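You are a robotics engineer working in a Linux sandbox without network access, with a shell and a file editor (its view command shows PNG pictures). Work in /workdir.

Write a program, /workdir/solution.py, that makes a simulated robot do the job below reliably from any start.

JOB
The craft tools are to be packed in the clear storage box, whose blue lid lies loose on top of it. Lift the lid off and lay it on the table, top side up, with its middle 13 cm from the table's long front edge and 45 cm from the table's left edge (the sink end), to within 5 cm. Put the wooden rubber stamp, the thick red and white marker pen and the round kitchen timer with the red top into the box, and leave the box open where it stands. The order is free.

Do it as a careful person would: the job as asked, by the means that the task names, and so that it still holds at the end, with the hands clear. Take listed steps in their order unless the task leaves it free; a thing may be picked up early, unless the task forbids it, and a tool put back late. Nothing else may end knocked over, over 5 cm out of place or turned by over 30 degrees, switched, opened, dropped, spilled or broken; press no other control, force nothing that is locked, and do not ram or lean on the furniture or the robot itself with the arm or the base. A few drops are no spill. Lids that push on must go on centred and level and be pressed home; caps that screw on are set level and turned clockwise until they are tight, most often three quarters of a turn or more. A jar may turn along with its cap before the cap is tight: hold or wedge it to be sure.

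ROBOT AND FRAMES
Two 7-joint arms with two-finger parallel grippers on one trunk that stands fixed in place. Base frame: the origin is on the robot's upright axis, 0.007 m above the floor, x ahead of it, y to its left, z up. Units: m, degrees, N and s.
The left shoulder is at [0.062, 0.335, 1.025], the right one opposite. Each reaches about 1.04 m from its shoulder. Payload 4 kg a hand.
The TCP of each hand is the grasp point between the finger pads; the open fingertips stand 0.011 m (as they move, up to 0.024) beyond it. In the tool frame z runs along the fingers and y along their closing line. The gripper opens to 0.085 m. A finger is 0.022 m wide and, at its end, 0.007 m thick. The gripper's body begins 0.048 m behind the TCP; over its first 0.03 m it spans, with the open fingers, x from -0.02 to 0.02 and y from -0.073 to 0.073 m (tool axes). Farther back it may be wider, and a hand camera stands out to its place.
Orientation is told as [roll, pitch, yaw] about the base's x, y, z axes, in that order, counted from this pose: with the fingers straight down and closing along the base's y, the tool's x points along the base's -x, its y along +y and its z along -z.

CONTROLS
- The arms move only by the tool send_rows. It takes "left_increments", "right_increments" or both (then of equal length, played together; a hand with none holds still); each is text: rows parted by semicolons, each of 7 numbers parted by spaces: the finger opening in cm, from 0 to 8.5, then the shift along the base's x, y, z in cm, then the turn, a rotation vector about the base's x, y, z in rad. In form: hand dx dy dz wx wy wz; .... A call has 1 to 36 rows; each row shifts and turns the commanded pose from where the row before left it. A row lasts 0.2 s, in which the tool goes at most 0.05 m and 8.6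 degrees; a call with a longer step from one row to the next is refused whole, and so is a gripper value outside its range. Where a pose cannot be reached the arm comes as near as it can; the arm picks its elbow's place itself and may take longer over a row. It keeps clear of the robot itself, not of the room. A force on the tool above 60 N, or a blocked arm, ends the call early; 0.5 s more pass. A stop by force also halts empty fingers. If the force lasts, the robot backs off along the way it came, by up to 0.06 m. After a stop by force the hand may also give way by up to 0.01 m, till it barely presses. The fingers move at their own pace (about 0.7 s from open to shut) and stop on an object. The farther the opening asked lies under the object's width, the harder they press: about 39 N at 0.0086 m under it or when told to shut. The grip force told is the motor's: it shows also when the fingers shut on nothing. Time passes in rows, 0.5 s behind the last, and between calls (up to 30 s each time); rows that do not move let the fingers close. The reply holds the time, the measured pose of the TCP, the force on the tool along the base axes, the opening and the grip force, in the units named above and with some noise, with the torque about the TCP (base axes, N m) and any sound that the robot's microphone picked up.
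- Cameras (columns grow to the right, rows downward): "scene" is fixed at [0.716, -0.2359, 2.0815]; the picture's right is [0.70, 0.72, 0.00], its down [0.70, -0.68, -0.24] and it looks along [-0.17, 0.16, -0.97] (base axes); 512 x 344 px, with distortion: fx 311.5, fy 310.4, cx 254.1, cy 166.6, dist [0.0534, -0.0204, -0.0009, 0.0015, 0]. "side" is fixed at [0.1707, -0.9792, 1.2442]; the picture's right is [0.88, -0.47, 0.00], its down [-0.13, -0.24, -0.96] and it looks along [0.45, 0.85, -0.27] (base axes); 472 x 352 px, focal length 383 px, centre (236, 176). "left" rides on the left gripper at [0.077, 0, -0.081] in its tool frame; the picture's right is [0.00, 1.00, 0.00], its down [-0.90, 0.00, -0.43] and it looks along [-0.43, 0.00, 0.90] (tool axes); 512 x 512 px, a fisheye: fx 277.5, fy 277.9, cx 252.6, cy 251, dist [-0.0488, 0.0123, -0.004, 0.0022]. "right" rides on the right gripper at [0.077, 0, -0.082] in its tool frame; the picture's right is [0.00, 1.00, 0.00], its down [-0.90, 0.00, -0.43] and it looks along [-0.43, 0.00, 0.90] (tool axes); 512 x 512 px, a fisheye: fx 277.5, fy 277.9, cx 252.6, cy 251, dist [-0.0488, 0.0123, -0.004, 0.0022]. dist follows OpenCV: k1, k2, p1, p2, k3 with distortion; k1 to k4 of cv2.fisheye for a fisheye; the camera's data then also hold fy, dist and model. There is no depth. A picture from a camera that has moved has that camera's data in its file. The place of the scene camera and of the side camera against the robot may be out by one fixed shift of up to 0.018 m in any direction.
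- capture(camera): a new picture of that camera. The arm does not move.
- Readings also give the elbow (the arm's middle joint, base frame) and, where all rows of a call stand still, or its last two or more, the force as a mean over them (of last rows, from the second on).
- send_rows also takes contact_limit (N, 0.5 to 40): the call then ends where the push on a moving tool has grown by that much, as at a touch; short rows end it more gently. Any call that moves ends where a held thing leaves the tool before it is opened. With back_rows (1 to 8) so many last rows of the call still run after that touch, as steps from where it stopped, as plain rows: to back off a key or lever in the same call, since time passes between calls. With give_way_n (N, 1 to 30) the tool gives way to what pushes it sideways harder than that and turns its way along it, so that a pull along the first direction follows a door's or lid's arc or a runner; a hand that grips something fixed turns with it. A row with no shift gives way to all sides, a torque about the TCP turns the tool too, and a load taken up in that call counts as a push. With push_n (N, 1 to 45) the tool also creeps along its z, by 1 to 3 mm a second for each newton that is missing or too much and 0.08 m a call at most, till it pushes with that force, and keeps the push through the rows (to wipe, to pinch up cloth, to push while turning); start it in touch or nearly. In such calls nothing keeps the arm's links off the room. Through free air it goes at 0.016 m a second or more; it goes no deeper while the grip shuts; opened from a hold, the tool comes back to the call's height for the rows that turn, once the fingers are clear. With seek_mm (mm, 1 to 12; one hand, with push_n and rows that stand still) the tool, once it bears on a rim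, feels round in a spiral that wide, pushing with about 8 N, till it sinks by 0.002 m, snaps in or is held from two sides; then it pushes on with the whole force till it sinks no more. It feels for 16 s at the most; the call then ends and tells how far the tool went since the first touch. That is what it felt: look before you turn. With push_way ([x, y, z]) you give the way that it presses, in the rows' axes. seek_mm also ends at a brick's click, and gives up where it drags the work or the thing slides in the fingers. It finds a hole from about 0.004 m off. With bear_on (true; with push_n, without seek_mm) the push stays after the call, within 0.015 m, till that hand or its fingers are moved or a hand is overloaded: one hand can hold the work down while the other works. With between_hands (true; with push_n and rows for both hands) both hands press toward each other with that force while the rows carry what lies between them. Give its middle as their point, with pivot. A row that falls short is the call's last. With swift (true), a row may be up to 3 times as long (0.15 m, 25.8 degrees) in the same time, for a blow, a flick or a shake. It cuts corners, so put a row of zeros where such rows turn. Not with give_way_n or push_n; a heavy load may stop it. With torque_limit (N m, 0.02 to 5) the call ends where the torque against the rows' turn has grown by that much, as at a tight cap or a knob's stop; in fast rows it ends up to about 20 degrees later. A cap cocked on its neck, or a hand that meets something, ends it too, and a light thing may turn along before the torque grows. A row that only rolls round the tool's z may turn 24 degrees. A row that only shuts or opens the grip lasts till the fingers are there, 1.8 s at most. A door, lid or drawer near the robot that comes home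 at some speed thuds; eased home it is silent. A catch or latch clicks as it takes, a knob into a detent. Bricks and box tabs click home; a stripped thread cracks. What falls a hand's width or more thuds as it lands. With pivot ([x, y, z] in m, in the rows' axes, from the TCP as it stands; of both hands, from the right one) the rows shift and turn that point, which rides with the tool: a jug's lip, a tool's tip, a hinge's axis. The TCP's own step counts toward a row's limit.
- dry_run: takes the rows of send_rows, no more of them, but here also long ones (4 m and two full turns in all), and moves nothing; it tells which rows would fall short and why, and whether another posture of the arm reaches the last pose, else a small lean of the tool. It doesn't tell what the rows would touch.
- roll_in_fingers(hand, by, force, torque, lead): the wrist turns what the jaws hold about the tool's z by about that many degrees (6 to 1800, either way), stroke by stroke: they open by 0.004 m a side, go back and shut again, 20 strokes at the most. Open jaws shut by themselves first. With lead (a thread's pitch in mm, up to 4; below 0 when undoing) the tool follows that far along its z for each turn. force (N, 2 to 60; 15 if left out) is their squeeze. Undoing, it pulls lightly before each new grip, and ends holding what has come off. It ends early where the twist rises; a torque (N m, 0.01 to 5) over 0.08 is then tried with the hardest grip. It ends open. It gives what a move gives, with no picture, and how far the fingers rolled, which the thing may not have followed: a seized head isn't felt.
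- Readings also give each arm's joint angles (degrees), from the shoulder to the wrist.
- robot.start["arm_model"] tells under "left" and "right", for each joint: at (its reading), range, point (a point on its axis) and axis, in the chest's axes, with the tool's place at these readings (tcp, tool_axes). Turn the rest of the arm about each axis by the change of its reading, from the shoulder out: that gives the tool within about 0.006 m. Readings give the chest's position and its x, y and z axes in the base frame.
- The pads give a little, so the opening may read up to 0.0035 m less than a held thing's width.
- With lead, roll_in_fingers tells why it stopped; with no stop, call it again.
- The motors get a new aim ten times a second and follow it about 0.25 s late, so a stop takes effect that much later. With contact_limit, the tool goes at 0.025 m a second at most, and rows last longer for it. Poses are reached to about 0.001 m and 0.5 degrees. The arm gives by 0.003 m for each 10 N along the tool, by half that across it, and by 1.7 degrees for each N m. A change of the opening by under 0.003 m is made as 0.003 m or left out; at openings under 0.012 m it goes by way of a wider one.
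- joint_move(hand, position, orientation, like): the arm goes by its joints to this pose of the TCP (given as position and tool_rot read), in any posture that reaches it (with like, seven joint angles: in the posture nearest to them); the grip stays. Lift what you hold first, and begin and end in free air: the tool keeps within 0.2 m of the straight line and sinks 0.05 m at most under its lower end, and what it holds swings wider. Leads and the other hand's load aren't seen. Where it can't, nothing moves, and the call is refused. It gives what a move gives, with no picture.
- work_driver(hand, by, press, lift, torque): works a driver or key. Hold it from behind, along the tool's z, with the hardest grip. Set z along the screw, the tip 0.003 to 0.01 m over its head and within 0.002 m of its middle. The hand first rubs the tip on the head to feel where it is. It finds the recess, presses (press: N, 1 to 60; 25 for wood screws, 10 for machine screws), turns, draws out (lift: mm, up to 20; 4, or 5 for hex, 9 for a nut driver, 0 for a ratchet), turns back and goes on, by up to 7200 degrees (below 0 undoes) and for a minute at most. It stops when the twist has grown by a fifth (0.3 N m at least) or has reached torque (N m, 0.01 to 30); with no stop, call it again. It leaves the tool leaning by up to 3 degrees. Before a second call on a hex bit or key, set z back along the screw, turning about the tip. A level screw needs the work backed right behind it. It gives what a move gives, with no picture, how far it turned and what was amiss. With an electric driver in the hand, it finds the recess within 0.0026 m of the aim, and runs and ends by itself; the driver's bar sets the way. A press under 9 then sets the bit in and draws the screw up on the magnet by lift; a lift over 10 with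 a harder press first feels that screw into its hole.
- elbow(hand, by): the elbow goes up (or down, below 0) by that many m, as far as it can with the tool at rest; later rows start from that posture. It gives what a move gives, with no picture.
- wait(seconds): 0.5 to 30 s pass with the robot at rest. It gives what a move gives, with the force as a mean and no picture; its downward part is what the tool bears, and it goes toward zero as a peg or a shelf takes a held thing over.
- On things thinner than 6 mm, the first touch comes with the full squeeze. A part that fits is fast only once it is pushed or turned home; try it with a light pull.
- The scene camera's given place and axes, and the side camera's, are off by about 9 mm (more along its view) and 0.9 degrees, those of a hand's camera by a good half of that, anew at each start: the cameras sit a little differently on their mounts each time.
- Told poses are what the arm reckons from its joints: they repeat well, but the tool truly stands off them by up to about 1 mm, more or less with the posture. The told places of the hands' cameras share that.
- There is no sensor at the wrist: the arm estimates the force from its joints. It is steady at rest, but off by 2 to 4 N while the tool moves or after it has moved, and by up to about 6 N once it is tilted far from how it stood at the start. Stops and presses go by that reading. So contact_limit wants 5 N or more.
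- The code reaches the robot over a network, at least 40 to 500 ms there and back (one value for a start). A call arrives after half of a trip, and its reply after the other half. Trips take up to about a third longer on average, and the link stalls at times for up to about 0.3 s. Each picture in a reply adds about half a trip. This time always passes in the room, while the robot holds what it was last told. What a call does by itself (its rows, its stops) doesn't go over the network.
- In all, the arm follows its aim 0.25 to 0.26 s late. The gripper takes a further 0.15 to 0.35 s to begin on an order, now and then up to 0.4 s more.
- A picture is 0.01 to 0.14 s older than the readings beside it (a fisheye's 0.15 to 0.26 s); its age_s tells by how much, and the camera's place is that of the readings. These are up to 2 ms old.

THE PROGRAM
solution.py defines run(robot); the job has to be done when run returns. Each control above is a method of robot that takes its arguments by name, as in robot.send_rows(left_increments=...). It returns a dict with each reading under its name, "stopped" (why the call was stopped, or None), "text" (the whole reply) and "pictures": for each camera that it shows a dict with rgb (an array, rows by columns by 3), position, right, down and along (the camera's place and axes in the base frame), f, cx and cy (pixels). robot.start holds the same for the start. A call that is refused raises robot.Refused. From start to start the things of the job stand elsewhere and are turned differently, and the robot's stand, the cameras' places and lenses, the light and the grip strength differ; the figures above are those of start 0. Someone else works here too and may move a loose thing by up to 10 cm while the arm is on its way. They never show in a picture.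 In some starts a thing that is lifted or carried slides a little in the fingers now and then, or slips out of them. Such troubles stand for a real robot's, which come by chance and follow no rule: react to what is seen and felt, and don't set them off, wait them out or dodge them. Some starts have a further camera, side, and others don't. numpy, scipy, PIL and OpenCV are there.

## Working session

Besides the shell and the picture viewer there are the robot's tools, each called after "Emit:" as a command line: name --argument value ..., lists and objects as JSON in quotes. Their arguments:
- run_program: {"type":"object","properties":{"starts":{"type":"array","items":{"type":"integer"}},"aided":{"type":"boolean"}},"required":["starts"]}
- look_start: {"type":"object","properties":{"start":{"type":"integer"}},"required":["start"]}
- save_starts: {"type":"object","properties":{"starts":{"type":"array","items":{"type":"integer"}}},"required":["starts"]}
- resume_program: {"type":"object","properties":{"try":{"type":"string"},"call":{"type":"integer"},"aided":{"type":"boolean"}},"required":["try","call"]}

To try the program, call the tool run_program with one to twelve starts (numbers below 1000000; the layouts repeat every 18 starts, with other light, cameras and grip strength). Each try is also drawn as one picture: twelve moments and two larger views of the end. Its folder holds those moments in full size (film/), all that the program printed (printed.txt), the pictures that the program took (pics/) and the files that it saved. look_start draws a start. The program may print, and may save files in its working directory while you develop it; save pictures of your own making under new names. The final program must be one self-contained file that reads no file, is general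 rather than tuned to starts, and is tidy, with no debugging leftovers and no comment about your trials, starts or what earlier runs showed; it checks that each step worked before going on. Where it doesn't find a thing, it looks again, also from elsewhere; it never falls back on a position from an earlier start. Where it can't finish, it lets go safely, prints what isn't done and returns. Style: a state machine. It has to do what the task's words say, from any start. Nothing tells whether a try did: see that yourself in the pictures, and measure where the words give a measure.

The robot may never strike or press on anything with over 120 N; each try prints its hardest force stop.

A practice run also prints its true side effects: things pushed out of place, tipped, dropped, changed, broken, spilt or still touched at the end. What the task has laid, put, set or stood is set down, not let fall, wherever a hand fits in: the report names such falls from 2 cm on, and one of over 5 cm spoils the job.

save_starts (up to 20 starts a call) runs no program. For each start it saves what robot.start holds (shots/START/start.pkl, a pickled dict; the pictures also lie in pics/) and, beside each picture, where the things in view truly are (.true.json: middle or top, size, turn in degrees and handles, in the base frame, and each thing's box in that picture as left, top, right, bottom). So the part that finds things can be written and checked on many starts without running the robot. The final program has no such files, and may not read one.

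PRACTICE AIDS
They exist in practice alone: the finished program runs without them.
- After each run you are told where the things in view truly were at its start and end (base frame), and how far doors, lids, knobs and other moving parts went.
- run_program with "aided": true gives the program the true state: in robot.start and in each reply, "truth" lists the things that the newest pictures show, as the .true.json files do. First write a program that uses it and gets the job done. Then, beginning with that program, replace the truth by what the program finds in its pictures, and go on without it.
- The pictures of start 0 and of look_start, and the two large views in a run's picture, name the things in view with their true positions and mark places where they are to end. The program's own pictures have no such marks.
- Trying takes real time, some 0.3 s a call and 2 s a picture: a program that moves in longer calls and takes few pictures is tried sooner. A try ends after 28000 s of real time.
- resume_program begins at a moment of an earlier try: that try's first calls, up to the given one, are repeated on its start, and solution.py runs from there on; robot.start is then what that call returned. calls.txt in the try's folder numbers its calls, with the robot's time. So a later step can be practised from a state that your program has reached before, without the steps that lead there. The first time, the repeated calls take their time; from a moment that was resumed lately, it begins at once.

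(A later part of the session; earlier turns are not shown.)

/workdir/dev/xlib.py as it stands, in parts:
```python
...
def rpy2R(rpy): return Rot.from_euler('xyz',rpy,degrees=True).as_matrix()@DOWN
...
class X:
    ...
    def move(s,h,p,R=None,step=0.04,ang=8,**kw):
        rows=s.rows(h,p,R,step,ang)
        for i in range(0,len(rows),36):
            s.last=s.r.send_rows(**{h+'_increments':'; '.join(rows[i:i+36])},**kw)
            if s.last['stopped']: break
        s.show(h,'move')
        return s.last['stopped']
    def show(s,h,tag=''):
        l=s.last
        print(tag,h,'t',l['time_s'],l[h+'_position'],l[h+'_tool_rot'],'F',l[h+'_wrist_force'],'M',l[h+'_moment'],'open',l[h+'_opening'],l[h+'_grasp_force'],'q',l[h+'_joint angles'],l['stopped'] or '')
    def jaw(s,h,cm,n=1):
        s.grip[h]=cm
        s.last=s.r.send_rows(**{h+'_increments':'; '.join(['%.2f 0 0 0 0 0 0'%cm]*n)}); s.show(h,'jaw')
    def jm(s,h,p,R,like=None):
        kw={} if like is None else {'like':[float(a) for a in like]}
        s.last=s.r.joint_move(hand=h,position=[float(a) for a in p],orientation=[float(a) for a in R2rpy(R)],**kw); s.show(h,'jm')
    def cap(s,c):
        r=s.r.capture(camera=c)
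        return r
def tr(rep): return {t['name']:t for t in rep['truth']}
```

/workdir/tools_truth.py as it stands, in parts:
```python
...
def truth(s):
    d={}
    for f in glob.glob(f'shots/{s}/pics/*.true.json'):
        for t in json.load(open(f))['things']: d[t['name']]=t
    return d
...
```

```bash
cd /workdir && ls runs/003_start0 runs/003_start0/pics; grep -v "^move left" runs/003_start0/printed.txt | cut -c1-420; grep stopped runs/003_start0/printed.txt | cut -c1-120
cat > dev/mont.py <<'E'
import sys
from PIL import Image
out=sys.argv[1]; n=int(sys.argv[2]); sc=float(sys.argv[3]); ims=[Image.open(f).convert('RGB') for f in sys.argv[4:]]
ims=[i.resize((int(i.width*sc),int(i.height*sc)),Image.LANCZOS) for i in ims]
w=max(i.width for i in ims);h=max(i.height for i in ims)
M=Image.new('RGB',(n*w,-(-len(ims)//n)*h))
for i,im in enumerate(ims): M.paste(im,((i%n)*w,(i//n)*h))
M.save(out)
E
python3 dev/mont.py /tmp/a.png 3 1 $(ls runs/003_start0/pics/*.png | grep -v /000_)
```

```text
runs/003_start0:
calls.txt
film
film.png
pics
printed.txt
solution.py

runs/003_start0/pics:
000_left.json
000_left.png
000_right.json
000_right.png
000_scene.json
000_scene.png
000_side.json
000_side.png
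004_right.json
004_right.png
006_right.json
006_right.png
008_right.json
008_right.png
012_right.json
012_right.png
015_right.json
015_right.png
018_right.json
018_right.png
021_right.json
021_right.png
026_right.json
026_right.png
032_left.json
032_left.png
move right t 3.3 [0.4998, -0.4005, 1.1498] [-0.3, 0.1, -89.9] F [1.9, 1.4, -1.3] M [-0.31, 0.16, 0.1] open 0.0853 0.1 q [16.1, 20.8, 41.3, 65.8, -13.6, 98.4, 111.4] 
move right t 6.5 [0.599, -0.3998, 1.1013] [0.2, 15.0, 179.9] F [1.4, -0.2, -0.1] M [0.03, 0.2, -0.01] open 0.0853 0.0 q [26.5, 27.6, 59.8, 73.8, -30.9, 78.3, 30.1] 
dict_keys(['stopped', 'text', 'taken', 'truth', 'pictures']) taken
{'name': 'box lid', 'centre': [0.617, 0.035, 1.026], 'size': [0.4, 0.29, 0.024], 'yaw': 3.0, 'tilt': 0, 'foot_top_z': [1.014, 1.037]}
{'name': 'wooden table leaf', 'top': [0.613, 0.104, 0.772], 'size': [1.56, 0.27], 'yaw': -87.0}
{'name': 'kitchen timer', 'centre': [0.672, -0.531, 0.789], 'size': [0.062, 0.062, 0.034], 'yaw': -29.0, 'tilt': 0, 'foot_top_z': [0.772, 0.807]}
{'name': 'storage box', 'centre': [0.637, 0.036, 0.893], 'size': [0.391, 0.281, 0.242], 'yaw': -87.0, 'tilt': 0, 'foot_top_z': [0.772, 1.014]}
{'name': 'rubber stamp', 'centre': [0.657, -0.308, 0.811], 'size': [0.062, 0.03, 0.078], 'yaw': 103.0, 'tilt': 0, 'foot_top_z': [0.772, 0.85]}
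{'name': 'marker pen', 'centre': [0.544, -0.3, 0.781], 'size': [0.135, 0.02, 0.018], 'yaw': -71.0, 'tilt': 0, 'foot_top_z': [0.772, 0.79]}
{'name': 'dial', 'centre': [0.672, -0.531, 0.82], 'moves': 'turns', 'axis': [0.0, 0.0, -1.0], 'pivot': [0.672, -0.531, 0.811], 'now': 0.0, 'shut_open': [0.0, 355.0]}
{'name': 'small squeegee', 'centre': [0.839, -0.379, 0.775], 'size': [0.05, 0.044, 0.005], 'yaw': 97.0, 'tilt': 0, 'foot_top_z': [0.772, 0.777]}
{'name': 'stir stick', 'centre': [0.863, -0.463, 0.773], 'size': [0.095, 0.014, 0.002], 'yaw': -3.0, 'tilt': 0, 'foot_top_z': [0.772, 0.774]}
{'name': 'stir stick', 'centre': [0.861, -0.518, 0.773], 'size': [0.095, 0.014, 0.002], 'yaw': 10.0, 'tilt': 0, 'foot_top_z': [0.772, 0.774]}
{'name': 'red paste lid', 'centre': [0.854, -0.235, 0.781], 'size': [0.073, 0.072, 0.012], 'yaw': -87.0, 'tilt': 176, 'foot_top_z': [0.772, 0.789]}
move right t 9.3 [0.6529, -0.5318, 0.9498] [0.1, 15.0, 179.9] F [0.6, -0.6, 0.8] M [0.07, 0.11, 0.0] open 0.0853 0.2 q [4.2, 44.1, 50.9, 74.2, -45.3, 66.7, 49.4] 
move right t 11.2 [0.6514, -0.5312, 0.8848] [0.1, 15.1, 179.8] F [1.0, 2.9, -1.6] M [-0.49, -0.02, -0.21] open 0.0853 0.2 q [3.3, 47.4, 47.0, 80.2, -48.6, 58.0, 53.7] 
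move right t 13.1 [0.6717, -0.5308, 0.9191] [-0.2, 14.6, -179.7] F [1.9, 0.1, -0.6] M [-0.11, 0.23, -0.01] open 0.0853 0.0 q [3.0, 48.1, 49.3, 72.0, -47.2, 65.4, 49.4] 
{'name': 'box lid', 'centre': [0.617, 0.035, 1.026], 'size': [0.4, 0.29, 0.024], 'yaw': 3.0, 'tilt': 0, 'foot_top_z': [1.014, 1.037]}
{'name': 'kitchen timer', 'centre': [0.672, -0.531, 0.789], 'size': [0.062, 0.062, 0.034], 'yaw': -29.0, 'tilt': 0, 'foot_top_z': [0.772, 0.807]}
{'name': 'storage box', 'centre': [0.637, 0.036, 0.893], 'size': [0.391, 0.281, 0.242], 'yaw': -87.0, 'tilt': 0, 'foot_top_z': [0.772, 1.014]}
{'name': 'rubber stamp', 'centre': [0.657, -0.308, 0.811], 'size': [0.062, 0.03, 0.078], 'yaw': 103.0, 'tilt': 0, 'foot_top_z': [0.772, 0.85]}
{'name': 'marker pen', 'centre': [0.544, -0.3, 0.781], 'size': [0.135, 0.02, 0.018], 'yaw': -71.0, 'tilt': 0, 'foot_top_z': [0.772, 0.79]}
{'name': 'dial', 'centre': [0.672, -0.531, 0.82], 'moves': 'turns', 'axis': [0.0, 0.0, -1.0], 'pivot': [0.672, -0.531, 0.811], 'now': 0.0, 'shut_open': [0.0, 355.0]}
{'name': 'stir stick', 'centre': [0.861, -0.518, 0.773], 'size': [0.095, 0.014, 0.002], 'yaw': 10.0, 'tilt': 0, 'foot_top_z': [0.772, 0.774]}
{'name': 'stir stick', 'centre': [0.863, -0.463, 0.773], 'size': [0.095, 0.014, 0.002], 'yaw': -3.0, 'tilt': 0, 'foot_top_z': [0.772, 0.774]}
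{'name': 'small squeegee', 'centre': [0.839, -0.379, 0.775], 'size': [0.05, 0.044, 0.005], 'yaw': 97.0, 'tilt': 0, 'foot_top_z': [0.772, 0.777]}
{'name': 'board sponge', 'centre': [0.882, -0.627, 0.788], 'corners': [[0.93, -0.603, 0.775], [0.841, -0.592, 0.775], [0.834, -0.652, 0.789], [0.923, -0.663, 0.801]], 'top_z': 0.804}
{'name': 'small squeegee', 'centre': [0.914, -0.38, 0.775], 'size': [0.05, 0.044, 0.005], 'yaw': 85.0, 'tilt': 0, 'foot_top_z': [0.772, 0.777]}
{'name': 'red paste lid', 'centre': [0.854, -0.235, 0.781], 'size': [0.073, 0.072, 0.012], 'yaw': -87.0, 'tilt': 176, 'foot_top_z': [0.772, 0.789]}
{'name': 'stir stick', 'centre': [1.003, -0.466, 0.773], 'size': [0.095, 0.014, 0.002], 'yaw': -15.0, 'tilt': 0, 'foot_top_z': [0.772, 0.774]}
{'name': 'small squeegee', 'centre': [0.989, -0.373, 0.775], 'size': [0.05, 0.044, 0.005], 'yaw': 103.0, 'tilt': 0, 'foot_top_z': [0.772, 0.777]}
{'name': 'small scrub brush', 'centre': [1.018, -0.645, 0.789], 'size': [0.095, 0.036, 0.034], 'yaw': 8.0, 'tilt': 0, 'foot_top_z': [0.772, 0.806]}
{'name': 'yellow paste lid', 'centre': [0.952, -0.225, 0.781], 'size': [0.073, 0.072, 0.012], 'yaw': -87.0, 'tilt': 176, 'foot_top_z': [0.772, 0.79]}
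move right t 16.0 [0.6372, -0.3092, 0.951] [-0.1, 15.4, -180.0] F [1.0, 0.3, -0.2] M [0.01, 0.14, -0.13] open 0.0853 0.1 q [34.8, 38.9, 56.4, 87.0, -41.3, 58.6, 29.5] 
move right t 18.6 [0.6378, -0.3069, 0.8853] [0.0, 14.9, 179.8] F [0.6, 1.8, -2.1] M [-0.23, -0.15, -0.12] open 0.0853 0.0 q [32.6, 43.1, 51.3, 91.7, -45.7, 50.5, 33.0] 
move right t 20.5 [0.6557, -0.308, 0.9195] [0.0, 14.9, -179.8] F [1.3, 0.4, -0.1] M [-0.12, 0.08, -0.15] open 0.0853 0.0 q [32.2, 43.0, 53.7, 85.1, -43.6, 57.0, 30.1] 
move right t 22.2 [0.524, -0.2998, 0.9502] [0.1, 15.2, 179.7] F [1.4, 1.1, -2.5] M [-0.17, 0.09, -0.16] open 0.0853 0.0 q [49.6, 25.9, 63.1, 108.6, -34.5, 48.0, 28.7] 
move right t 24.5 [0.5245, -0.3006, 0.8848] [0.0, 14.8, -179.8] F [-0.2, 1.3, -2.6] M [-0.15, -0.09, -0.1] open 0.0853 0.1 q [42.7, 31.4, 54.9, 113.8, -44.3, 39.5, 37.9] 
move right t 26.4 [0.5447, -0.2994, 0.9207] [0.0, 14.8, -179.8] F [1.8, 1.3, -1.3] M [-0.27, 0.11, -0.11] open 0.0853 0.2 q [43.9, 30.6, 58.0, 107.3, -39.4, 46.2, 32.5] 
move right t 30.0 [0.6719, -0.4807, 0.9184] [0.3, -34.8, -90.4] F [-0.2, 1.5, 0.3] M [-0.13, -0.03, 0.01] open 0.0853 0.1 q [21.7, 55.1, 45.0, 64.0, -1.0, 66.0, 96.6] 
move right t 31.3 [0.6716, -0.4818, 0.8711] [0.1, -34.8, -89.9] F [-0.2, 1.4, -0.6] M [0.0, -0.04, 0.01] open 0.0853 0.0 q [22.0, 58.5, 44.7, 67.1, -2.6, 60.5, 95.6] 
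move right t 34.3 [0.55, -0.45, 1.0998] [-0.1, -0.3, -89.8] F [2.7, 1.5, -0.8] M [-0.24, 0.45, -0.11] open 0.0853 0.1 q [4.8, 28.6, 34.7, 62.4, -15.5, 93.3, 115.8] 
{'stopped': None, 'text': 'right hand would fall short: row 2, 3 (row 2: joint 6 at its end (1 is at the shoulder); short by 0.078 m and 0.0 degrees; no clear posture reaches the last pose from here)', 'right hand would fall short': 'row 2, 3 (row 2: joint 6 at its end (1 is at the shoulder); short by 0.078 m and 0.0 degrees; no clear posture reaches the last pose from here)', 'truth': [{'name': 'box lid', 'centre': 
{'stopped': None, 'text': 'every row is in reach', 'every row is in reach': '', 'truth': [{'name': 'box lid', 'centre': [0.617, 0.035, 1.026], 'size': [0.4, 0.29, 0.024], 'yaw': 3.0, 'tilt': 0, 'foot_top_z': [1.014, 1.037]}, {'name': 'kitchen timer', 'centre': [0.672, -0.531, 0.789], 'size': [0.062, 0.062, 0.034], 'yaw': -29.0, 'tilt': 0, 'foot_top_z': [0.772, 0.807]}, {'name': 'storage box', 'centre': [0.637, 0.036,
jaw left t 40.2 [0.6093, 0.1802, 1.1462] [0.1, 0.1, 2.9] F [1.3, 0.1, -0.3] M [-0.12, 0.19, 0.21] open 0.0 29.9 q [12.5, 41.7, -10.7, 27.1, 7.7, 111.6, 159.4] 
0.09 touch
0.105 touch
0.115 touch
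0.125 touch
0.135 touch
0.145 touch
dict_keys(['stopped', 'text', 'taken', 'truth', 'pictures']) taken
{'stopped': None, 'text': 'right hand would fall short: row 2, 3 (row 2: joint 6 at its end (1 is at the shoulder); shor
{'stopped': None, 'text': 'every row is in reach', 'every row is in reach': '', 'truth': [{'name': 'box lid', 'centre': 
move left t 44.3 [0.6425, 0.127, 1.0572] [0.1, 0.1, 2.9] F [-0.6, -0.9, 1.5] M [0.21, -0.11, 0.19] open 0.0 29.0 q [16.2
move left t 49.6 [0.641, 0.1408, 1.0574] [0.1, 0.1, 2.9] F [1.3, -1.4, -0.7] M [0.21, 0.21, 0.3] open 0.0 28.9 q [14.6, 
move left t 54.8 [0.6404, 0.1514, 1.0573] [-0.1, -0.4, 3.0] F [0.7, 0.6, -1.7] M [0.03, 0.19, 0.25] open 0.0 28.7 q [13.
move left t 59.8 [0.6405, 0.1613, 1.0612] [0.3, 0.0, 3.0] F [1.1, -0.2, -1.0] M [0.09, 0.2, 0.15] open 0.0 29.8 q [12.6,
move left t 64.7 [0.6401, 0.1712, 1.0614] [0.3, 0.0, 3.0] F [0.9, -0.5, -0.5] M [0.08, 0.03, 0.24] open 0.0 30.4 q [11.5
move left t 69.7 [0.6392, 0.1811, 1.0614] [0.3, 0.0, 3.0] F [0.0, 0.1, -0.2] M [0.09, -0.08, 0.23] open 0.0 29.8 q [10.4
```

View /tmp/a.png

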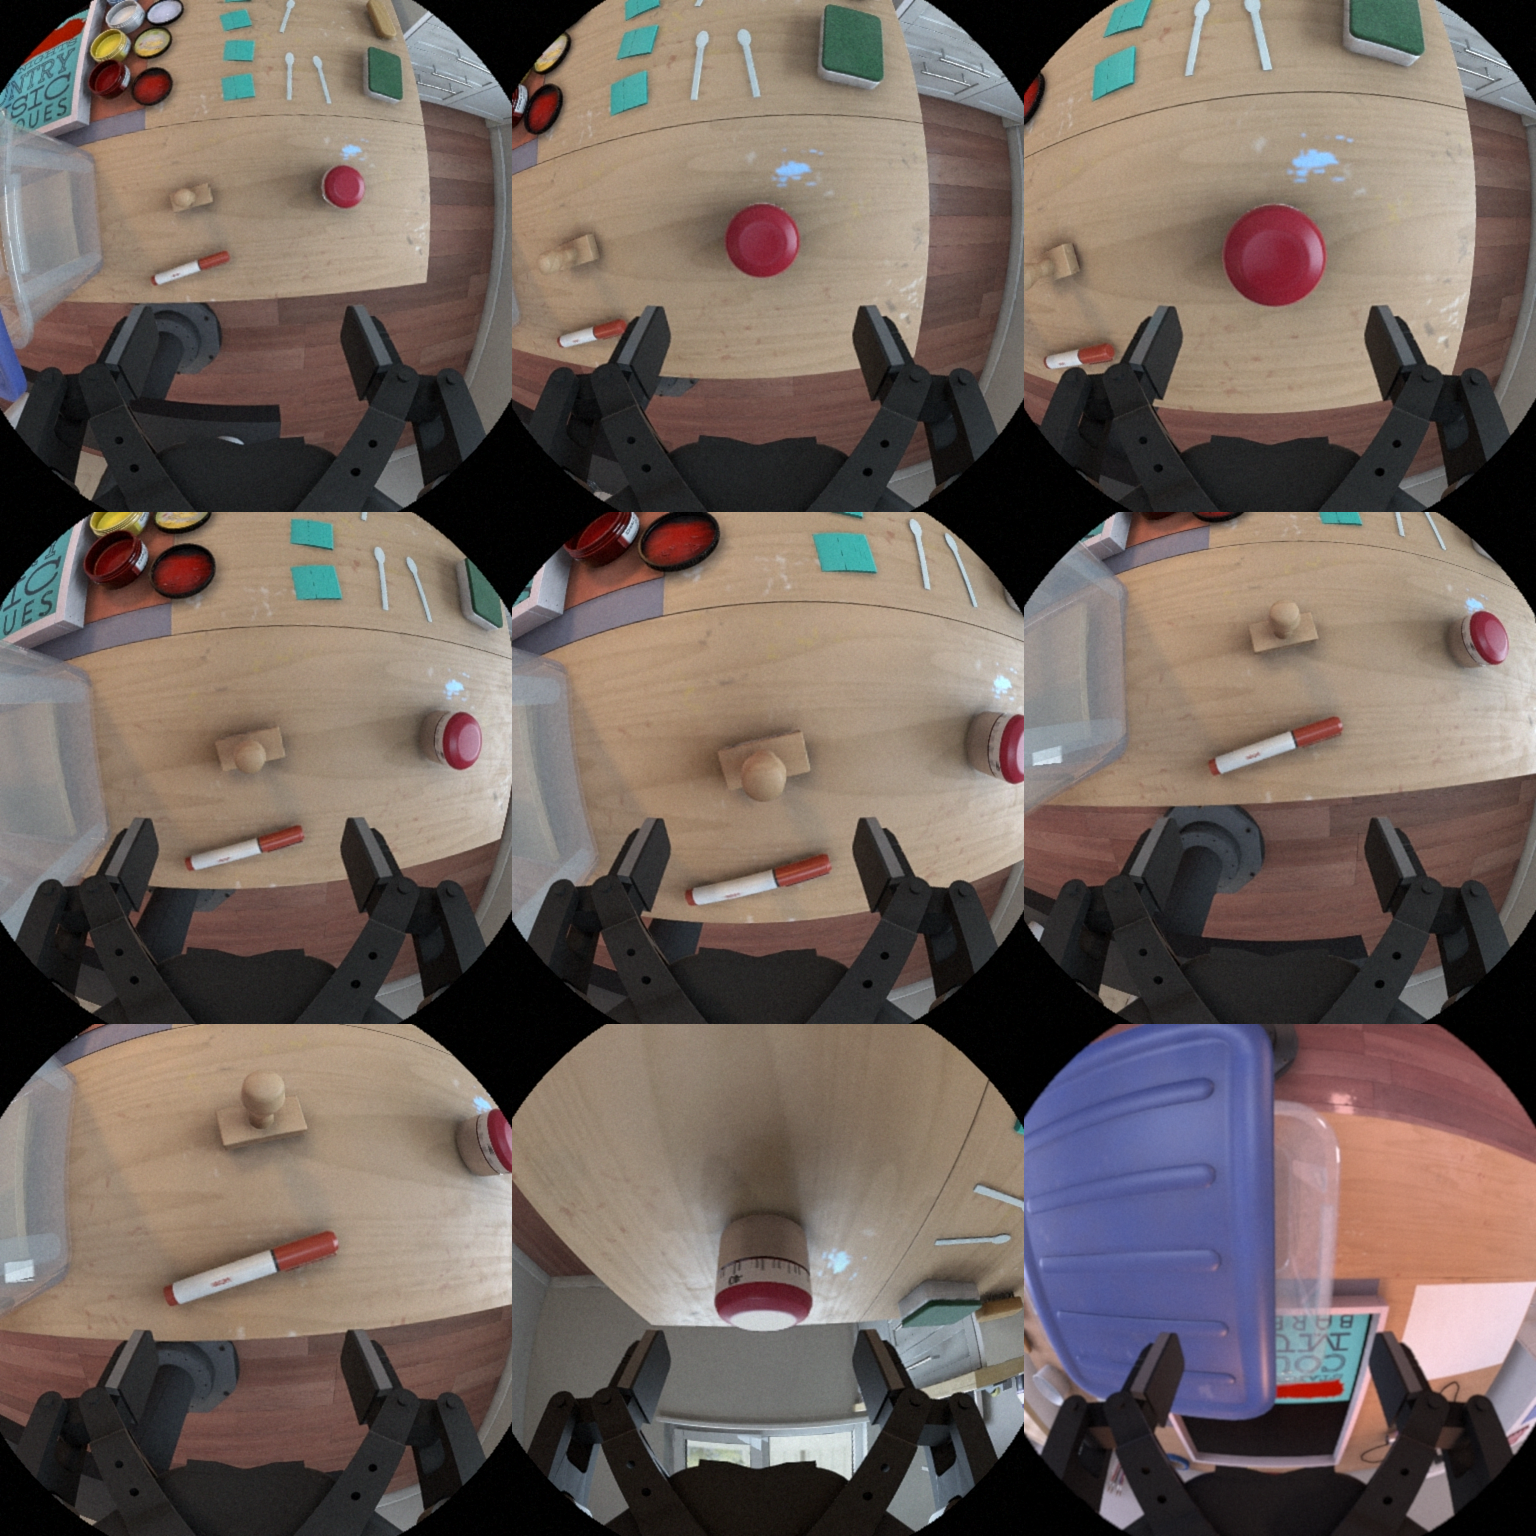

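```bash
cd /workdir && cat >> dev/xlib.py <<'E'
class Kin:
    def __init__(s,start,h):
        m=start['arm_model'][h]; c=np.array(start['chest position'])
        s.at=np.radians(m['at']); s.lim=np.radians(m['range']); s.pt=np.array(m['point'])+c
        s.ax=np.array(m['axis']); s.ax/=np.linalg.norm(s.ax,axis=1)[:,None]
        s.tcp=np.array(m['tcp'])+c; s.R=Rot.from_matrix(np.array(m['tool_axes']).T).as_matrix()
    def fk(s,q):
        R=np.eye(3); t=np.zeros(3); P=[];A=[]
        Ts=Rot.from_rotvec(s.ax*(q-s.at)[:,None]).as_matrix()
        for T,p,a in zip(Ts,s.pt,s.ax):
            P.append(R@p+t); A.append(R@a); t=t+R@(p-T@p); R=R@T
        return R@s.tcp+t,R@s.R,np.array(P),np.array(A)
    def ik(s,p,R,q,pull=0.3):
        q=np.radians(q).astype(float)
        for i in range(150):
            t,Q,P,A=s.fk(q)
            e=np.r_[p-t,0.3*Rot.from_matrix(R@Q.T).as_rotvec()]
            J=np.r_[np.cross(A,t-P).T,0.3*A.T]
            Ji=J.T@np.linalg.inv(J@J.T+1e-4*np.eye(6))
            z=np.zeros(7); z[2]=-pull*q[2]
            d=Ji@e+(z-Ji@(J@z))
            d*=min(1,0.3/np.abs(d).max())
            q=np.clip(q+d,s.lim[:,0],s.lim[:,1])
            if np.abs(d).max()<1e-4:break
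        return np.degrees(q),np.linalg.norm(e)
def level(heading,pitch=0,cam=-1):
    h=np.radians(heading);p=np.radians(pitch)
    z=np.array([np.cos(h)*np.cos(p),np.sin(h)*np.cos(p),-np.sin(p)]); x=cam*np.array([-np.sin(h),np.cos(h),0])
    return np.c_[x,np.cross(z,x),z]
E
cat > dev/k1.py <<'E'
import sys; sys.path[:0]=['dev','.']
from xlib import *; from tools_truth import truth
np.set_printoptions(precision=3,suppress=True,linewidth=200)
for s in range(18):
    st=pickle.load(open(f'shots/{s}/start.pkl','rb')); K=Kin(st,'left'); L=truth(s)['box lid']
    yaw=(L['yaw']+90)%180-90; a=np.radians(yaw); u=np.array([np.cos(a),np.sin(a),0])
    p=np.array(L['centre'])-0.185*u
    q,e=K.ik(p,level(yaw),[80,30,0,130,90,-90,0])
    print(s,yaw,p,q.round(),round(e,4),K.fk(np.radians(q))[2][5],st['left_joint angles'],st['right_joint angles'])
E
python3 dev/k1.py
```

```text
0 3.0 [0.432 0.025 1.026] [-55. -88. -88. 128.   0.  -0.   2.] 0.0001 [0.123 0.009 1.026] [25.3, 11.0, -15.8, 65.5, 3.2, 103.9, 140.1] [44.6, -1.9, 16.5, 79.1, 0.6, 102.7, 152.0]
1 -8.0 [ 0.347 -0.096  1.03 ] [ -86. -126.   -1.  120.  -95.   88.   75.] 0.08 [ 0.041 -0.042  1.09 ] [45.7, 26.8, -6.9, 41.4, 3.4, 112.0, 129.3] [-77.9, -14.6, -50.9, 82.5, -11.8, 106.5, -155.4]
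2 -1.0 [0.41  0.053 1.031] [ -97. -126.   -2.  140.   81.  -89.  -87.] 0.0838 [0.099 0.07  1.082] [28.4, 5.4, -5.0, 70.5, 0.4, 104.1, 146.7] [103.9, -10.5, 63.0, 80.0, 9.6, 104.6, 141.1]
3 3.0 [0.422 0.01  1.036] [ -98. -126.   -2.  128.  -96.   88.   83.] 0.0785 [0.112 0.006 1.091] [42.9, 13.1, 5.7, 60.3, -1.3, 106.7, 142.3] [106.4, -13.4, 77.4, 76.4, 13.6, 106.1, 154.5]
4 -8.0 [0.448 0.045 1.035] [-107. -126.   -2.  144.   64.  -92.  -82.] 0.0827 [0.138 0.098 1.077] [-21.5, 26.3, 22.4, 41.8, -10.5, 113.2, -142.5] [92.3, -6.2, 57.8, 78.6, 5.4, 104.6, 146.7]
5 -2.0 [0.383 0.044 1.041] [ -92. -126.   -1.  140.   85.  -89.  -85.] 0.0653 [0.074 0.064 1.083] [40.3, 16.0, -1.0, 55.4, 0.3, 108.6, 138.9] [87.2, -7.8, 52.0, 73.4, 6.6, 111.3, 147.0]
6 -6.0 [ 0.434 -0.034  1.041] [-100. -126.   -1.  128.   73.  -87.  -96.] 0.0797 [0.124 0.01  1.091] [42.1, 20.5, -1.1, 42.8, 0.3, 116.7, 137.2] [80.0, -13.8, 41.0, 77.3, 9.8, 113.1, 144.0]
7 1.0 [0.442 0.019 1.024] [-100. -126.   -3.  131.   79.  -86.  -96.] 0.1003 [0.13  0.028 1.09 ] [40.9, 15.3, -0.2, 59.4, 0.1, 105.3, 139.0] [44.4, -1.6, 16.2, 79.1, 0.5, 102.4, 151.9]
8 -13.0 [ 0.396 -0.012  1.028] [ -95. -126.   -2.  140.   70.  -90.  -87.] 0.0965 [0.093 0.071 1.081] [40.2, 32.2, 6.7, 32.2, -3.9, 115.7, 143.7] [80.9, -16.6, 55.7, 83.1, 14.1, 106.0, 157.7]
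9 5.0 [0.421 0.041 1.029] [ -55. -104.  -73.  129.  -84.   22.   84.] 0.0026 [0.111 0.014 1.029] [34.3, 12.4, -5.9, 62.6, 1.3, 105.1, 140.3] [29.9, 1.6, 0.2, 75.1, 0.1, 103.2, 150.1]
10 11.0 [0.396 0.043 1.029] [133.  87.  91. 127. 175. -17. 175.] 0.0682 [ 0.093 -0.018  1.029] [34.5, 10.9, -3.9, 64.4, 0.7, 104.7, 141.9] [31.8, 5.4, -1.4, 71.0, 0.1, 103.6, 146.9]
11 8.0 [0.417 0.13  1.032] [-100. -126.   -2.  145.   86.  -89.  -81.] 0.07 [0.109 0.096 1.075] [31.9, 3.8, 0.4, 72.2, 0.0, 104.0, 148.4] [30.8, 4.2, -1.1, 71.8, 0.1, 104.0, 148.1]
12 -5.0 [0.422 0.121 1.041] [-105. -126.   -2.  145.   70.  -98.  -66.] 0.0621 [0.127 0.102 1.074] [30.4, 7.7, -4.7, 66.2, 0.6, 106.2, 145.0] [30.0, 1.9, 0.4, 72.5, 0.0, 105.6, 150.3]
13 -6.0 [ 0.381 -0.059  1.042] [ -91. -126.   -1.  125.  -98.   88.   81.] 0.0702 [ 0.073 -0.016  1.091] [34.8, 14.1, -6.7, 58.0, 1.7, 108.0, 139.2] [82.3, -7.2, 48.6, 78.7, 5.6, 106.1, 147.5]
14 -1.0 [0.497 0.161 1.04 ] [ 51.  39.  -1. 145. -51. -97.  82.] 0.0534 [0.21  0.139 1.037] [31.2, 2.0, 1.4, 72.6, -0.1, 105.4, 150.2] [31.7, 4.2, 0.0, 70.2, 0.0, 105.5, 148.3]
15 4.0 [0.256 0.087 1.038] [ -66. -126.   -2.  137.  -63.   88.   91.] 0.056 [-0.049  0.073  1.086] [31.7, 8.6, -4.5, 65.6, 0.7, 105.8, 144.1] [29.3, 0.7, 0.5, 74.4, 0.0, 104.9, 151.5]
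16 7.0 [0.426 0.082 1.031] [ -99. -126.   -3.  137.   85.  -88.  -90.] 0.0815 [0.117 0.056 1.085] [34.6, 6.7, 0.7, 69.1, -0.1, 104.2, 146.1] [35.5, 9.7, -1.1, 65.5, 0.1, 104.7, 143.6]
17 4.0 [ 0.399 -0.037  1.028] [ -93. -126.   -1.  119.  -90.   89.   74.] 0.078 [ 0.09  -0.048  1.089] [40.3, 32.3, 6.8, 31.9, -4.0, 115.9, 143.7] [80.8, -16.7, 55.4, 83.3, 14.3, 105.9, 157.5]
```

```bash
cd /workdir && cat >> dev/xlib.py <<'E'
def posture(h,p,R,flip=False):
    side=1 if h=='left' else -1
    w=np.array(p)-0.3095*R[:,2]-[0.06,side*0.33,1.025]
    a,b=0.4208,0.3143
    d=np.linalg.norm(w); r=np.hypot(*w[:2])
    az=np.arctan2(w[1],w[0])+np.arcsin(min(1,0.0246/r))*0
    q4=np.arccos(np.clip((d*d-a*a-b*b)/(2*a*b),-1,1))
    q2=np.arctan2(r,w[2])-np.arctan2(b*np.sin(q4),a+b*np.cos(q4))
    F=Rot.from_euler('ZY',[az,q2+q4]).as_matrix()
    e=Rot.from_matrix(F.T@R@np.diag([-1,-1,1])).as_euler('ZYZ')
    if flip: e=np.array([e[0]+np.pi,-e[1],e[2]+np.pi])
    q=np.array([-side*az,q2,0,q4,side*e[0],e[1],side*e[2]])
    return (np.degrees(q)+180)%360-180,d
E
cat > dev/k1.py <<'E'
import sys; sys.path[:0]=['dev','.']
from xlib import *; from tools_truth import truth
np.set_printoptions(precision=3,suppress=True,linewidth=200)
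for s in range(18):
    st=pickle.load(open(f'shots/{s}/start.pkl','rb')); K=Kin(st,'left'); L=truth(s)['box lid']
    yaw=(L['yaw']+90)%180-90; a=np.radians(yaw); u=np.array([np.cos(a),np.sin(a),0])
    p=np.array(L['centre'])-0.185*u
    q0,d=posture('left',p,level(yaw),True)
    q,e=K.ik(p,level(yaw),q0)
    print(s,yaw,p,q0.round(),q.round(),round(e,4),round(d,3),K.fk(np.radians(q))[2][5])
for h in ['left','right']: print(posture(h,st[h+'_position'],rpy2R(st[h+'_tool_rot'])),Kin(st,h).ik(np.array(st[h+'_position']),rpy2R(st[h+'_tool_rot']),st[h+'_joint angles']))
print(Kin(st,'left').fk(np.zeros(7)))
E
python3 dev/k1.py
cat > dev/cam.py <<'E'
import numpy as np, cv2, json
class Cam:
    def __init__(s,p):
        s.p=np.array(p['position'],float); s.R=np.array([p['right'],p['down'],p['along']],float)
        s.f=np.array([p['f'],p.get('fy',p['f'])]); s.c=np.array([p['cx'],p['cy']]); s.d=np.array(p.get('dist',[0]*5),float); s.fish=p.get('model')=='fisheye'; s.rgb=p.get('rgb')
    def proj(s,X):
        Y=(np.asarray(X,float)-s.p)@s.R.T
        if s.fish:
            r=np.hypot(Y[...,0],Y[...,1])+1e-12; t=np.arctan2(r,Y[...,2]); t2=t*t; k=s.d
            return Y[...,:2]*(t*(1+t2*(k[0]+t2*(k[1]+t2*(k[2]+t2*k[3]))))/r)[...,None]*s.f+s.c
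        x=Y[...,0]/Y[...,2];y=Y[...,1]/Y[...,2];r2=np.minimum(x*x+y*y,2);k1,k2,p1,p2,k3=s.d;g=1+r2*(k1+r2*(k2+r2*k3))
        return np.stack([x*g+2*p1*x*y+p2*(r2+2*x*x),y*g+p1*(r2+2*y*y)+2*p2*x*y],-1)*s.f+s.c
    def ray(s,uv):
        uv=np.asarray(uv,float); m=(uv-s.c)/s.f
        if s.fish:
            td=np.linalg.norm(m,axis=-1)+1e-12; t=td.copy();k=s.d
            for i in range(12): t2=t*t; t=td/(1+t2*(k[0]+t2*(k[1]+t2*(k[2]+t2*k[3]))))
            v=np.concatenate([m*(np.sin(t)/td)[...,None],np.cos(t)[...,None]],-1)
        else:
            n=cv2.undistortPoints(m.reshape(-1,1,2),np.eye(3),s.d).reshape(m.shape); v=np.concatenate([n,np.ones(n.shape[:-1]+(1,))],-1); v/=np.linalg.norm(v,axis=-1,keepdims=True)
        return v@s.R
    def hit(s,uv,z):
        r=s.ray(uv); return s.p+r*((z-s.p[2])/r[...,2])[...,None]
def load(f):
    p=json.load(open(f[:-4]+'.json')); p['rgb']=cv2.imread(f)[:,:,::-1].copy(); return p
E
python3 - <<'E'
import sys; sys.path[:0]=['/workdir/dev']
from cam import *
import os; os.chdir('/workdir')
a=Cam(load('shots/0/pics/000_scene.png')); b=Cam(load('shots/0/pics/000_right.png'))
for z in [0.70,0.72,0.74]:
    print(z,a.hit([[178,84],[136,186],[281,55]],z).round(3).tolist(), b.hit([[345,8],[121,97],[497,125]],z).round(3).tolist())
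E
```

```text
0 3.0 [0.432 0.025 1.026] [ 79.  42.   0. 130. -82. -89.  98.] [ 79.  42.   0. 130. -82. -89.  98.] 0.0 0.327 [0.123 0.009 1.026]
1 -8.0 [ 0.347 -0.096  1.03 ] [ 93.  44.   0. 119. -85. -88. 107.] [ 93.  44.   0. 119. -85. -88. 107.] 0.0 0.384 [ 0.04  -0.053  1.03 ]
2 -1.0 [0.41  0.053 1.031] [ 81.  40.   0. 139. -80. -90.  90.] [ 81.  40.   0. 139. -80. -90.  90.] 0.0 0.274 [0.101 0.059 1.031]
3 3.0 [0.422 0.01  1.036] [ 81.  41.   0. 127. -84. -89. 102.] [ 81.  41.   0. 127. -84. -89. 102.] 0.0 0.34 [ 0.113 -0.006  1.036]
4 -8.0 [0.448 0.045 1.035] [ 71.  40.   0. 143. -63. -91.  88.] [ 71.  40.   0. 143. -63. -91.  88.] 0.0 0.256 [0.141 0.088 1.035]
5 -2.0 [0.383 0.044 1.041] [ 87.  38.   0. 139. -85. -90.  93.] [ 87.  38.   0. 139. -85. -90.  93.] 0.0 0.276 [0.074 0.055 1.041]
6 -6.0 [ 0.434 -0.034  1.041] [ 79.  40.   0. 128. -73. -86. 102.] [ 79.  40.   0. 128. -73. -86. 102.] 0.0 0.338 [ 0.126 -0.001  1.041]
7 1.0 [0.442 0.019 1.024] [ 77.  42.   0. 130. -78. -88.  97.] [ 77.  42.   0. 130. -78. -88.  97.] 0.0 0.325 [0.133 0.013 1.024]
8 -13.0 [ 0.396 -0.012  1.028] [ 83.  41.   0. 139. -70. -90.  90.] [ 83.  41.   0. 139. -70. -90.  90.] 0.0 0.275 [0.094 0.057 1.028]
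9 5.0 [0.421 0.041 1.029] [ 81.  41.   0. 131. -86. -89.  98.] [ 80.  41.   0. 131. -85. -89.  98.] 0.0 0.32 [0.112 0.014 1.029]
10 11.0 [0.396 0.043 1.029] [ 85.  42.   0. 126. -96. -91. 102.] [ 84.  42.   0. 126. -95. -91. 102.] 0.0 0.348 [ 0.093 -0.016  1.029]
11 8.0 [0.417 0.13  1.032] [ 78.  40.   0. 144. -86. -90.  85.] [ 78.  40.   0. 144. -86. -90.  85.] 0.0 0.248 [0.11  0.087 1.032]
12 -5.0 [0.422 0.121 1.041] [ 74.  41.   0. 155. -69. -96.  75.] [ 73.  39.  -1. 145. -69. -96.  77.] 0.0754 0.19 [0.129 0.097 1.037]
13 -6.0 [ 0.381 -0.059  1.042] [ 88.  40.   0. 124. -82. -88. 105.] [ 88.  40.   0. 124. -82. -88. 105.] 0.0 0.357 [ 0.073 -0.026  1.042]
14 -1.0 [0.497 0.161 1.04 ] [ 52.  40.   0. 152. -52. -97.  81.] [ 51.  39.  -1. 145. -51. -97.  82.] 0.0534 0.208 [0.21  0.139 1.037]
15 4.0 [0.256 0.087 1.038] [ 113.   39.    0.  137. -117.  -92.   94.] [ 113.   39.    0.  137. -117.  -92.   94.] 0.0 0.288 [-0.052  0.066  1.038]
16 7.0 [0.426 0.082 1.031] [ 78.  41.   0. 136. -85. -90.  93.] [ 78.  40.   0. 136. -85. -90.  93.] 0.0 0.291 [0.119 0.045 1.031]
17 4.0 [ 0.399 -0.037  1.028] [ 85.  44.   0. 118. -90. -90. 108.] [ 85.  44.   0. 118. -89. -90. 108.] 0.0 0.39 [ 0.091 -0.058  1.028]
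(array([ 38.188,  32.411,   0.   ,  31.798,   0.   , 115.791, 141.812]), np.float64(0.7075814087438985)) (array([ 38.044,  32.415,   0.023,  31.757,  -0.012, 115.833, 141.968]), np.float64(2.4004388132582235e-08))
(array([  1.207,  -5.408,   0.   ,  81.907,   0.   , 103.5  , 178.793]), np.float64(0.5595475493646632)) (array([  3.195,  -5.473,   1.931,  81.927,   0.197, 103.545, 175.   ]), np.float64(0.01976509456620363))
(array([0.06 , 0.329, 2.069]), array([[-1.,  0., -0.],
       [-0., -1., -0.],
       [-0., -0.,  1.]]), array([[0.06 , 0.33 , 0.896],
       [0.06 , 0.335, 1.025],
       [0.06 , 0.342, 1.235],
       [0.06 , 0.335, 1.446],
       [0.06 , 0.329, 1.654],
       [0.06 , 0.329, 1.76 ],
       [0.06 , 0.329, 1.927]]), array([[ 0.,  0., -1.],
       [ 0.,  1.,  0.],
       [ 0.,  0.,  1.],
       [-0.,  1.,  0.],
       [-0.,  0.,  1.],
       [ 0.,  1.,  0.],
       [-0., -0.,  1.]]))
0.7 [[-0.077, 0.02, 0.7], [0.173, -0.445, 0.7], [0.159, 0.49, 0.7]] [[-0.068, 0.012, 0.7], [0.148, -0.487, 0.7], [0.125, 0.514, 0.7]]
0.72 [[-0.066, 0.016, 0.72], [0.181, -0.441, 0.72], [0.167, 0.479, 0.72]] [[-0.057, 0.005, 0.72], [0.151, -0.477, 0.72], [0.129, 0.49, 0.72]]
0.74 [[-0.054, 0.012, 0.74], [0.189, -0.438, 0.74], [0.175, 0.469, 0.74]] [[-0.047, -0.002, 0.74], [0.154, -0.467, 0.74], [0.133, 0.466, 0.74]]
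```

```bash
cd /workdir && cat > dev/e2.py <<'E'
def run(robot):
    x=X(robot)
    T=tr(robot.start)
    x.move('right',[0.5,-0.45,1.15],rpy2R([0,0,-90]))
    first=True
    for rel,depth in [(0,0.012),(30,0.012),(45,0.010)]:
        L=tr(x.cap('side'))['box lid']; print(L); c=np.array(L['centre']); yaw=(L['yaw']+90)%180-90; a=np.radians(yaw); u=np.array([np.cos(a),np.sin(a),0]); v=np.array([-u[1],u[0],0])
        R=level(yaw+rel,0,1); g=c-(0.2-depth)*u
        if first:
            p=g-0.045*u+[0,0,0.12]
            x.jm('left',p,R,posture('left',p,R,True)[0]); first=False
        x.move('left',g-0.045*u,R); x.cap('left')
        x.jaw('left',6)
        x.move('left',g,R,step=0.01); x.cap('left'); x.cap('side')
        x.jaw('left',0); x.cap('left')
        x.last=robot.wait(seconds=1); x.show('left')
        x.move('left',g+[0,0,0.06],R,step=0.008); x.cap('left'); print(tr(x.cap('side'))['box lid'])
        x.last=robot.wait(seconds=10); x.show('left'); print(tr(x.cap('side'))['box lid'])
        x.move('left',g,R,step=0.005)
        x.jaw('left',6)
        x.move('left',g-0.05*u,R,step=0.01)
E
cat dev/xlib.py dev/e2.py > solution.py
```

```text
(no output)
```

Emit:
run_program --starts '[0]' --aided true

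```text
start 0: the program ran to its end; ended at 127 s after 56 calls; force stops 0; side effects: none; picture: runs/004_start0/film.png
truly, at the start (base frame, m): box lid middle [0.617, 0.035, 1.026], turned 3.0 degrees; kitchen timer middle [0.672, -0.531, 0.789], turned -29.0 degrees; storage box middle [0.637, 0.036, 0.893], turned -87.0 degrees; rubber stamp middle [0.657, -0.308, 0.811], turned 103.0 degrees; marker pen middle [0.544, -0.3, 0.781], turned -71.0 degrees
truly, at the end (base frame, m): box lid middle [0.615, 0.033, 1.026], turned 3.0 degrees; kitchen timer middle [0.672, -0.531, 0.789], turned -29.0 degrees; storage box middle [0.637, 0.036, 0.893], turned -87.0 degrees; rubber stamp middle [0.657, -0.308, 0.811], turned 103.0 degrees; marker pen middle [0.544, -0.3, 0.781], turned -71.0 degrees; plywood blank middle [0.629, 0.027, 0.806], turned -84.0 degrees; plywood blank middle [0.633, 0.035, 0.794], turned -87.0 degrees; plywood blank middle [0.636, 0.044, 0.782], turned -90.0 degrees; dial middle [0.672, -0.531, 0.82], turned to 0.0 degrees (shut 0.0, open 355.0)
truly, parts that move: dial turns from 0 (shut) to 355 (open) degrees: 0 at the start, 0 to 0 on the way, 0 at the end
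-1.06, 0.7] open 0.0228 38.2 q [80.4, 50.6, 5.5, 98.7, -109.0, -97.5, -59.9] 
jaw left t 91.4 [0.4279, 0.0253, 1.0263] [89.7, 0.4, -56.8] F [3.0, -1.8, -1.9] M [0.31, -0.43, 0.72] open 0.06 0.1 q [80.1, 49.9, 5.0, 98.7, -109.3, -97.0, -58.7] 
move left t 93.4 [0.3784, 0.022, 1.0263] [90.3, -0.1, -57.0] F [2.8, -1.3, -3.0] M [0.49, -0.54, 0.74] open 0.06 0.0 q [85.1, 49.8, 3.4, 100.0, -113.7, -100.8, -61.4] 
{'name': 'box lid', 'centre': [0.616, 0.031, 1.026], 'size': [0.4, 0.29, 0.024], 'yaw': 2.0, 'tilt': 0, 'foot_top_z': [1.014, 1.037]}
move left t 95.3 [0.3808, 0.0231, 1.025] [89.6, 0.0, -42.7] F [2.4, -0.1, -3.2] M [0.57, -0.4, 0.55] open 0.06 0.1 q [84.5, 54.9, 10.9, 85.6, -123.3, -105.7, -52.0] 
jaw left t 97.1 [0.3808, 0.0232, 1.025] [89.7, 0.0, -42.9] F [2.3, -0.1, -3.2] M [0.55, -0.39, 0.53] open 0.06 0.0 q [84.5, 54.9, 10.9, 85.7, -123.2, -105.7, -52.1] 
move left t 99.0 [0.4266, 0.0246, 1.0263] [90.3, 0.1, -43.2] F [2.5, -0.7, -4.4] M [0.38, -0.59, 0.73] open 0.06 0.0 q [80.5, 55.9, 12.2, 83.8, -119.4, -102.8, -49.6] 
jaw left t 102.2 [0.4266, 0.0245, 1.0264] [90.7, 0.0, -43.2] F [2.4, -1.1, -3.9] M [0.49, -0.72, 0.76] open 0.0228 38.3 q [80.6, 56.1, 12.3, 83.9, -119.2, -102.9, -49.8] 
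 left t 104.7 [0.4266, 0.0245, 1.0264] [90.7, 0.0, -43.3] F [2.4, -1.0, -3.9] M [0.49, -0.71, 0.76] open 0.0228 39.5 q [80.6, 56.1, 12.3, 83.9, -119.2, -102.9, -49.8] 
move left t 107.3 [0.4264, 0.0242, 1.0871] [89.5, -0.2, -42.7] F [2.6, -1.6, -5.6] M [0.44, 0.02, 0.73] open 0.0232 38.4 q [80.7, 49.8, 12.8, 82.2, -117.4, -105.6, -42.9] 
{'name': 'box lid', 'centre': [0.614, 0.033, 1.054], 'size': [0.4, 0.29, 0.024], 'yaw': 3.0, 'tilt': 9, 'foot_top_z': [1.009, 1.1]}
 left t 119.3 [0.4267, 0.0242, 1.0869] [89.8, -0.1, -42.7] F [1.8, -1.2, -4.7] M [0.56, -0.27, 0.67] open 0.0232 39.1 q [80.7, 49.9, 12.8, 82.4, -117.3, -105.6, -43.0] 
{'name': 'box lid', 'centre': [0.614, 0.033, 1.054], 'size': [0.4, 0.29, 0.024], 'yaw': 3.0, 'tilt': 9, 'foot_top_z': [1.008, 1.099]}
move left t 123.4 [0.4257, 0.0244, 1.0265] [90.6, -0.1, -42.9] F [1.7, 0.1, 0.4] M [0.85, -1.19, 1.2] open 0.0228 38.7 q [80.5, 56.1, 12.1, 83.6, -119.4, -103.2, -49.8] 
jaw left t 125.1 [0.4258, 0.0242, 1.0255] [89.6, 0.4, -42.9] F [1.8, -2.0, -1.7] M [0.2, -0.24, 0.85] open 0.0604 0.1 q [80.3, 55.7, 11.7, 83.4, -119.7, -103.0, -49.0] 
move left t 127.1 [0.3767, 0.023, 1.0268] [90.1, -0.1, -43.1] F [1.1, 0.6, -2.6] M [0.48, -0.39, 0.37] open 0.0604 0.2 q [86.2, 54.9, 12.8, 86.3, -124.1, -104.9, -51.7]
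```

```bash
cd /workdir && head -30 runs/004_start0/printed.txt | sed 's/ q \[.*\]//; s/.name.: .box lid., //; s/.size.: [^]]*\],//' ; ls runs/004_start0/pics/*.png | xargs -n1 basename | tr '\n' ' '; python3 dev/mont.py /tmp/a.png 3 0.9 $(ls runs/004_start0/pics/*.png | grep -v /000_ | sed -n 2,7p)
```

```text
move right t 3.1 [0.4999, -0.4502, 1.1497] [-0.2, 0.2, -90.2] F [1.6, 1.1, -2.4] M [-0.29, 0.09, 0.07] open 0.0853 0.1 
{'centre': [0.617, 0.035, 1.026],  'yaw': 3.0, 'tilt': 0, 'foot_top_z': [1.014, 1.037]}
jm left t 26.0 [0.3841, 0.0226, 1.1462] [90.1, -0.2, -87.0] F [4.3, -1.0, -2.0] M [0.26, -0.55, 0.58] open 0.0853 0.1 
move left t 27.8 [0.385, 0.0232, 1.0259] [90.0, 0.1, -87.1] F [4.6, -0.9, -2.2] M [0.11, -0.6, 0.57] open 0.0853 0.0 
jaw left t 29.9 [0.3847, 0.0231, 1.0259] [89.8, 0.1, -87.1] F [3.9, 0.1, -2.1] M [0.09, -0.57, 0.41] open 0.0604 0.1 
move left t 31.8 [0.4296, 0.025, 1.0255] [89.8, 0.1, -87.0] F [3.4, 0.0, -1.2] M [-0.02, -0.34, 0.44] open 0.0604 0.1 
jaw left t 34.6 [0.4292, 0.025, 1.0264] [90.7, 0.1, -87.1] F [4.1, 0.2, 0.4] M [0.03, -0.85, 0.34] open 0.0232 38.1 
 left t 37.1 [0.4292, 0.025, 1.0264] [90.7, 0.1, -87.1] F [4.2, 0.4, 1.3] M [0.02, -0.84, 0.37] open 0.0232 38.7 
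move left t 39.7 [0.4294, 0.0247, 1.0856] [88.9, 0.1, -86.8] F [3.2, 0.3, -4.8] M [0.2, -0.41, 0.16] open 0.0268 31.2 
{'centre': [0.611, 0.035, 1.053],  'yaw': 3.0, 'tilt': 9, 'foot_top_z': [1.009, 1.097]}
 left t 51.8 [0.4293, 0.0247, 1.0857] [89.0, 0.1, -86.7] F [2.8, 0.6, -4.7] M [0.18, -0.4, 0.06] open 0.0268 31.2 
{'centre': [0.611, 0.035, 1.053],  'yaw': 3.0, 'tilt': 9, 'foot_top_z': [1.009, 1.097]}
move left t 55.8 [0.429, 0.0251, 1.0262] [91.1, -0.1, -87.1] F [1.8, 0.1, 0.4] M [0.22, -0.58, 0.51] open 0.0228 38.8 
jaw left t 57.5 [0.429, 0.0252, 1.0263] [90.3, -0.1, -87.1] F [2.0, 0.4, -0.3] M [0.11, -0.18, 0.31] open 0.06 0.0 
move left t 59.8 [0.3793, 0.0226, 1.0259] [90.1, 0.3, -87.1] F [3.4, -1.1, -1.6] M [0.25, -0.54, 0.43] open 0.06 0.0 
{'centre': [0.616, 0.035, 1.026],  'yaw': 3.0, 'tilt': 0, 'foot_top_z': [1.014, 1.037]}
move left t 62.2 [0.3836, 0.0228, 1.0257] [90.0, -0.4, -56.8] F [1.7, -1.7, -2.6] M [0.29, -0.51, 0.72] open 0.06 0.1 
jaw left t 63.8 [0.3838, 0.0233, 1.0256] [90.0, -0.3, -56.9] F [1.4, -1.5, -2.4] M [0.25, -0.5, 0.65] open 0.06 0.0 
move left t 65.7 [0.4285, 0.0257, 1.0261] [90.0, -0.3, -56.8] F [2.2, -0.9, -2.4] M [0.19, -0.4, 0.72] open 0.06 0.0 
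jaw left t 68.6 [0.4281, 0.0255, 1.0265] [90.4, 0.1, -56.9] F [3.0, -0.7, -1.1] M [0.33, -0.63, 0.72] open 0.0232 38.3 
 left t 71.0 [0.4281, 0.0255, 1.0265] [90.4, 0.1, -56.9] F [3.1, -0.7, -0.8] M [0.33, -0.65, 0.75] open 0.0232 38.7 
move left t 73.6 [0.4283, 0.0261, 1.085] [89.8, -0.3, -57.0] F [3.2, -0.3, -5.4] M [0.2, -0.43, 0.75] open 0.024 37.5 
{'centre': [0.613, 0.031, 1.053],  'yaw': 2.0, 'tilt': 9, 'foot_top_z': [1.009, 1.096]}
 left t 85.7 [0.4285, 0.0252, 1.0848] [89.7, -0.4, -57.3] F [2.8, -0.7, -4.5] M [0.11, -0.37, 0.71] open 0.024 37.6 
{'centre': [0.613, 0.031, 1.053],  'yaw': 2.0, 'tilt': 9, 'foot_top_z': [1.009, 1.096]}
move left t 89.7 [0.428, 0.0255, 1.0269] [91.0, -0.4, -56.8] F [3.4, 0.7, -0.9] M [0.39, -1.06, 0.7] open 0.0228 38.2 
jaw left t 91.4 [0.4279, 0.0253, 1.0263] [89.7, 0.4, -56.8] F [3.0, -1.8, -1.9] M [0.31, -0.43, 0.72] open 0.06 0.1 
move left t 93.4 [0.3784, 0.022, 1.0263] [90.3, -0.1, -57.0] F [2.8, -1.3, -3.0] M [0.49, -0.54, 0.74] open 0.06 0.0 
{'centre': [0.616, 0.031, 1.026],  'yaw': 2.0, 'tilt': 0, 'foot_top_z': [1.014, 1.037]}
move left t 95.3 [0.3808, 0.0231, 1.025] [89.6, 0.0, -42.7] F [2.4, -0.1, -3.2] M [0.57, -0.4, 0.55] open 0.06 0.1 
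000_left.png 000_right.png 000_scene.png 000_side.png 002_side.png 006_left.png 010_left.png 011_side.png 013_left.png 017_left.png 018_side.png 021_side.png 026_side.png 028_left.png 032_left.png 033_side.png 036_left.png 040_left.png 041_side.png 044_side.png 049_side.png 051_left.png 055_left.png 056_side.png 058_left.png 062_left.png 063_side.png 067_side.png 
```

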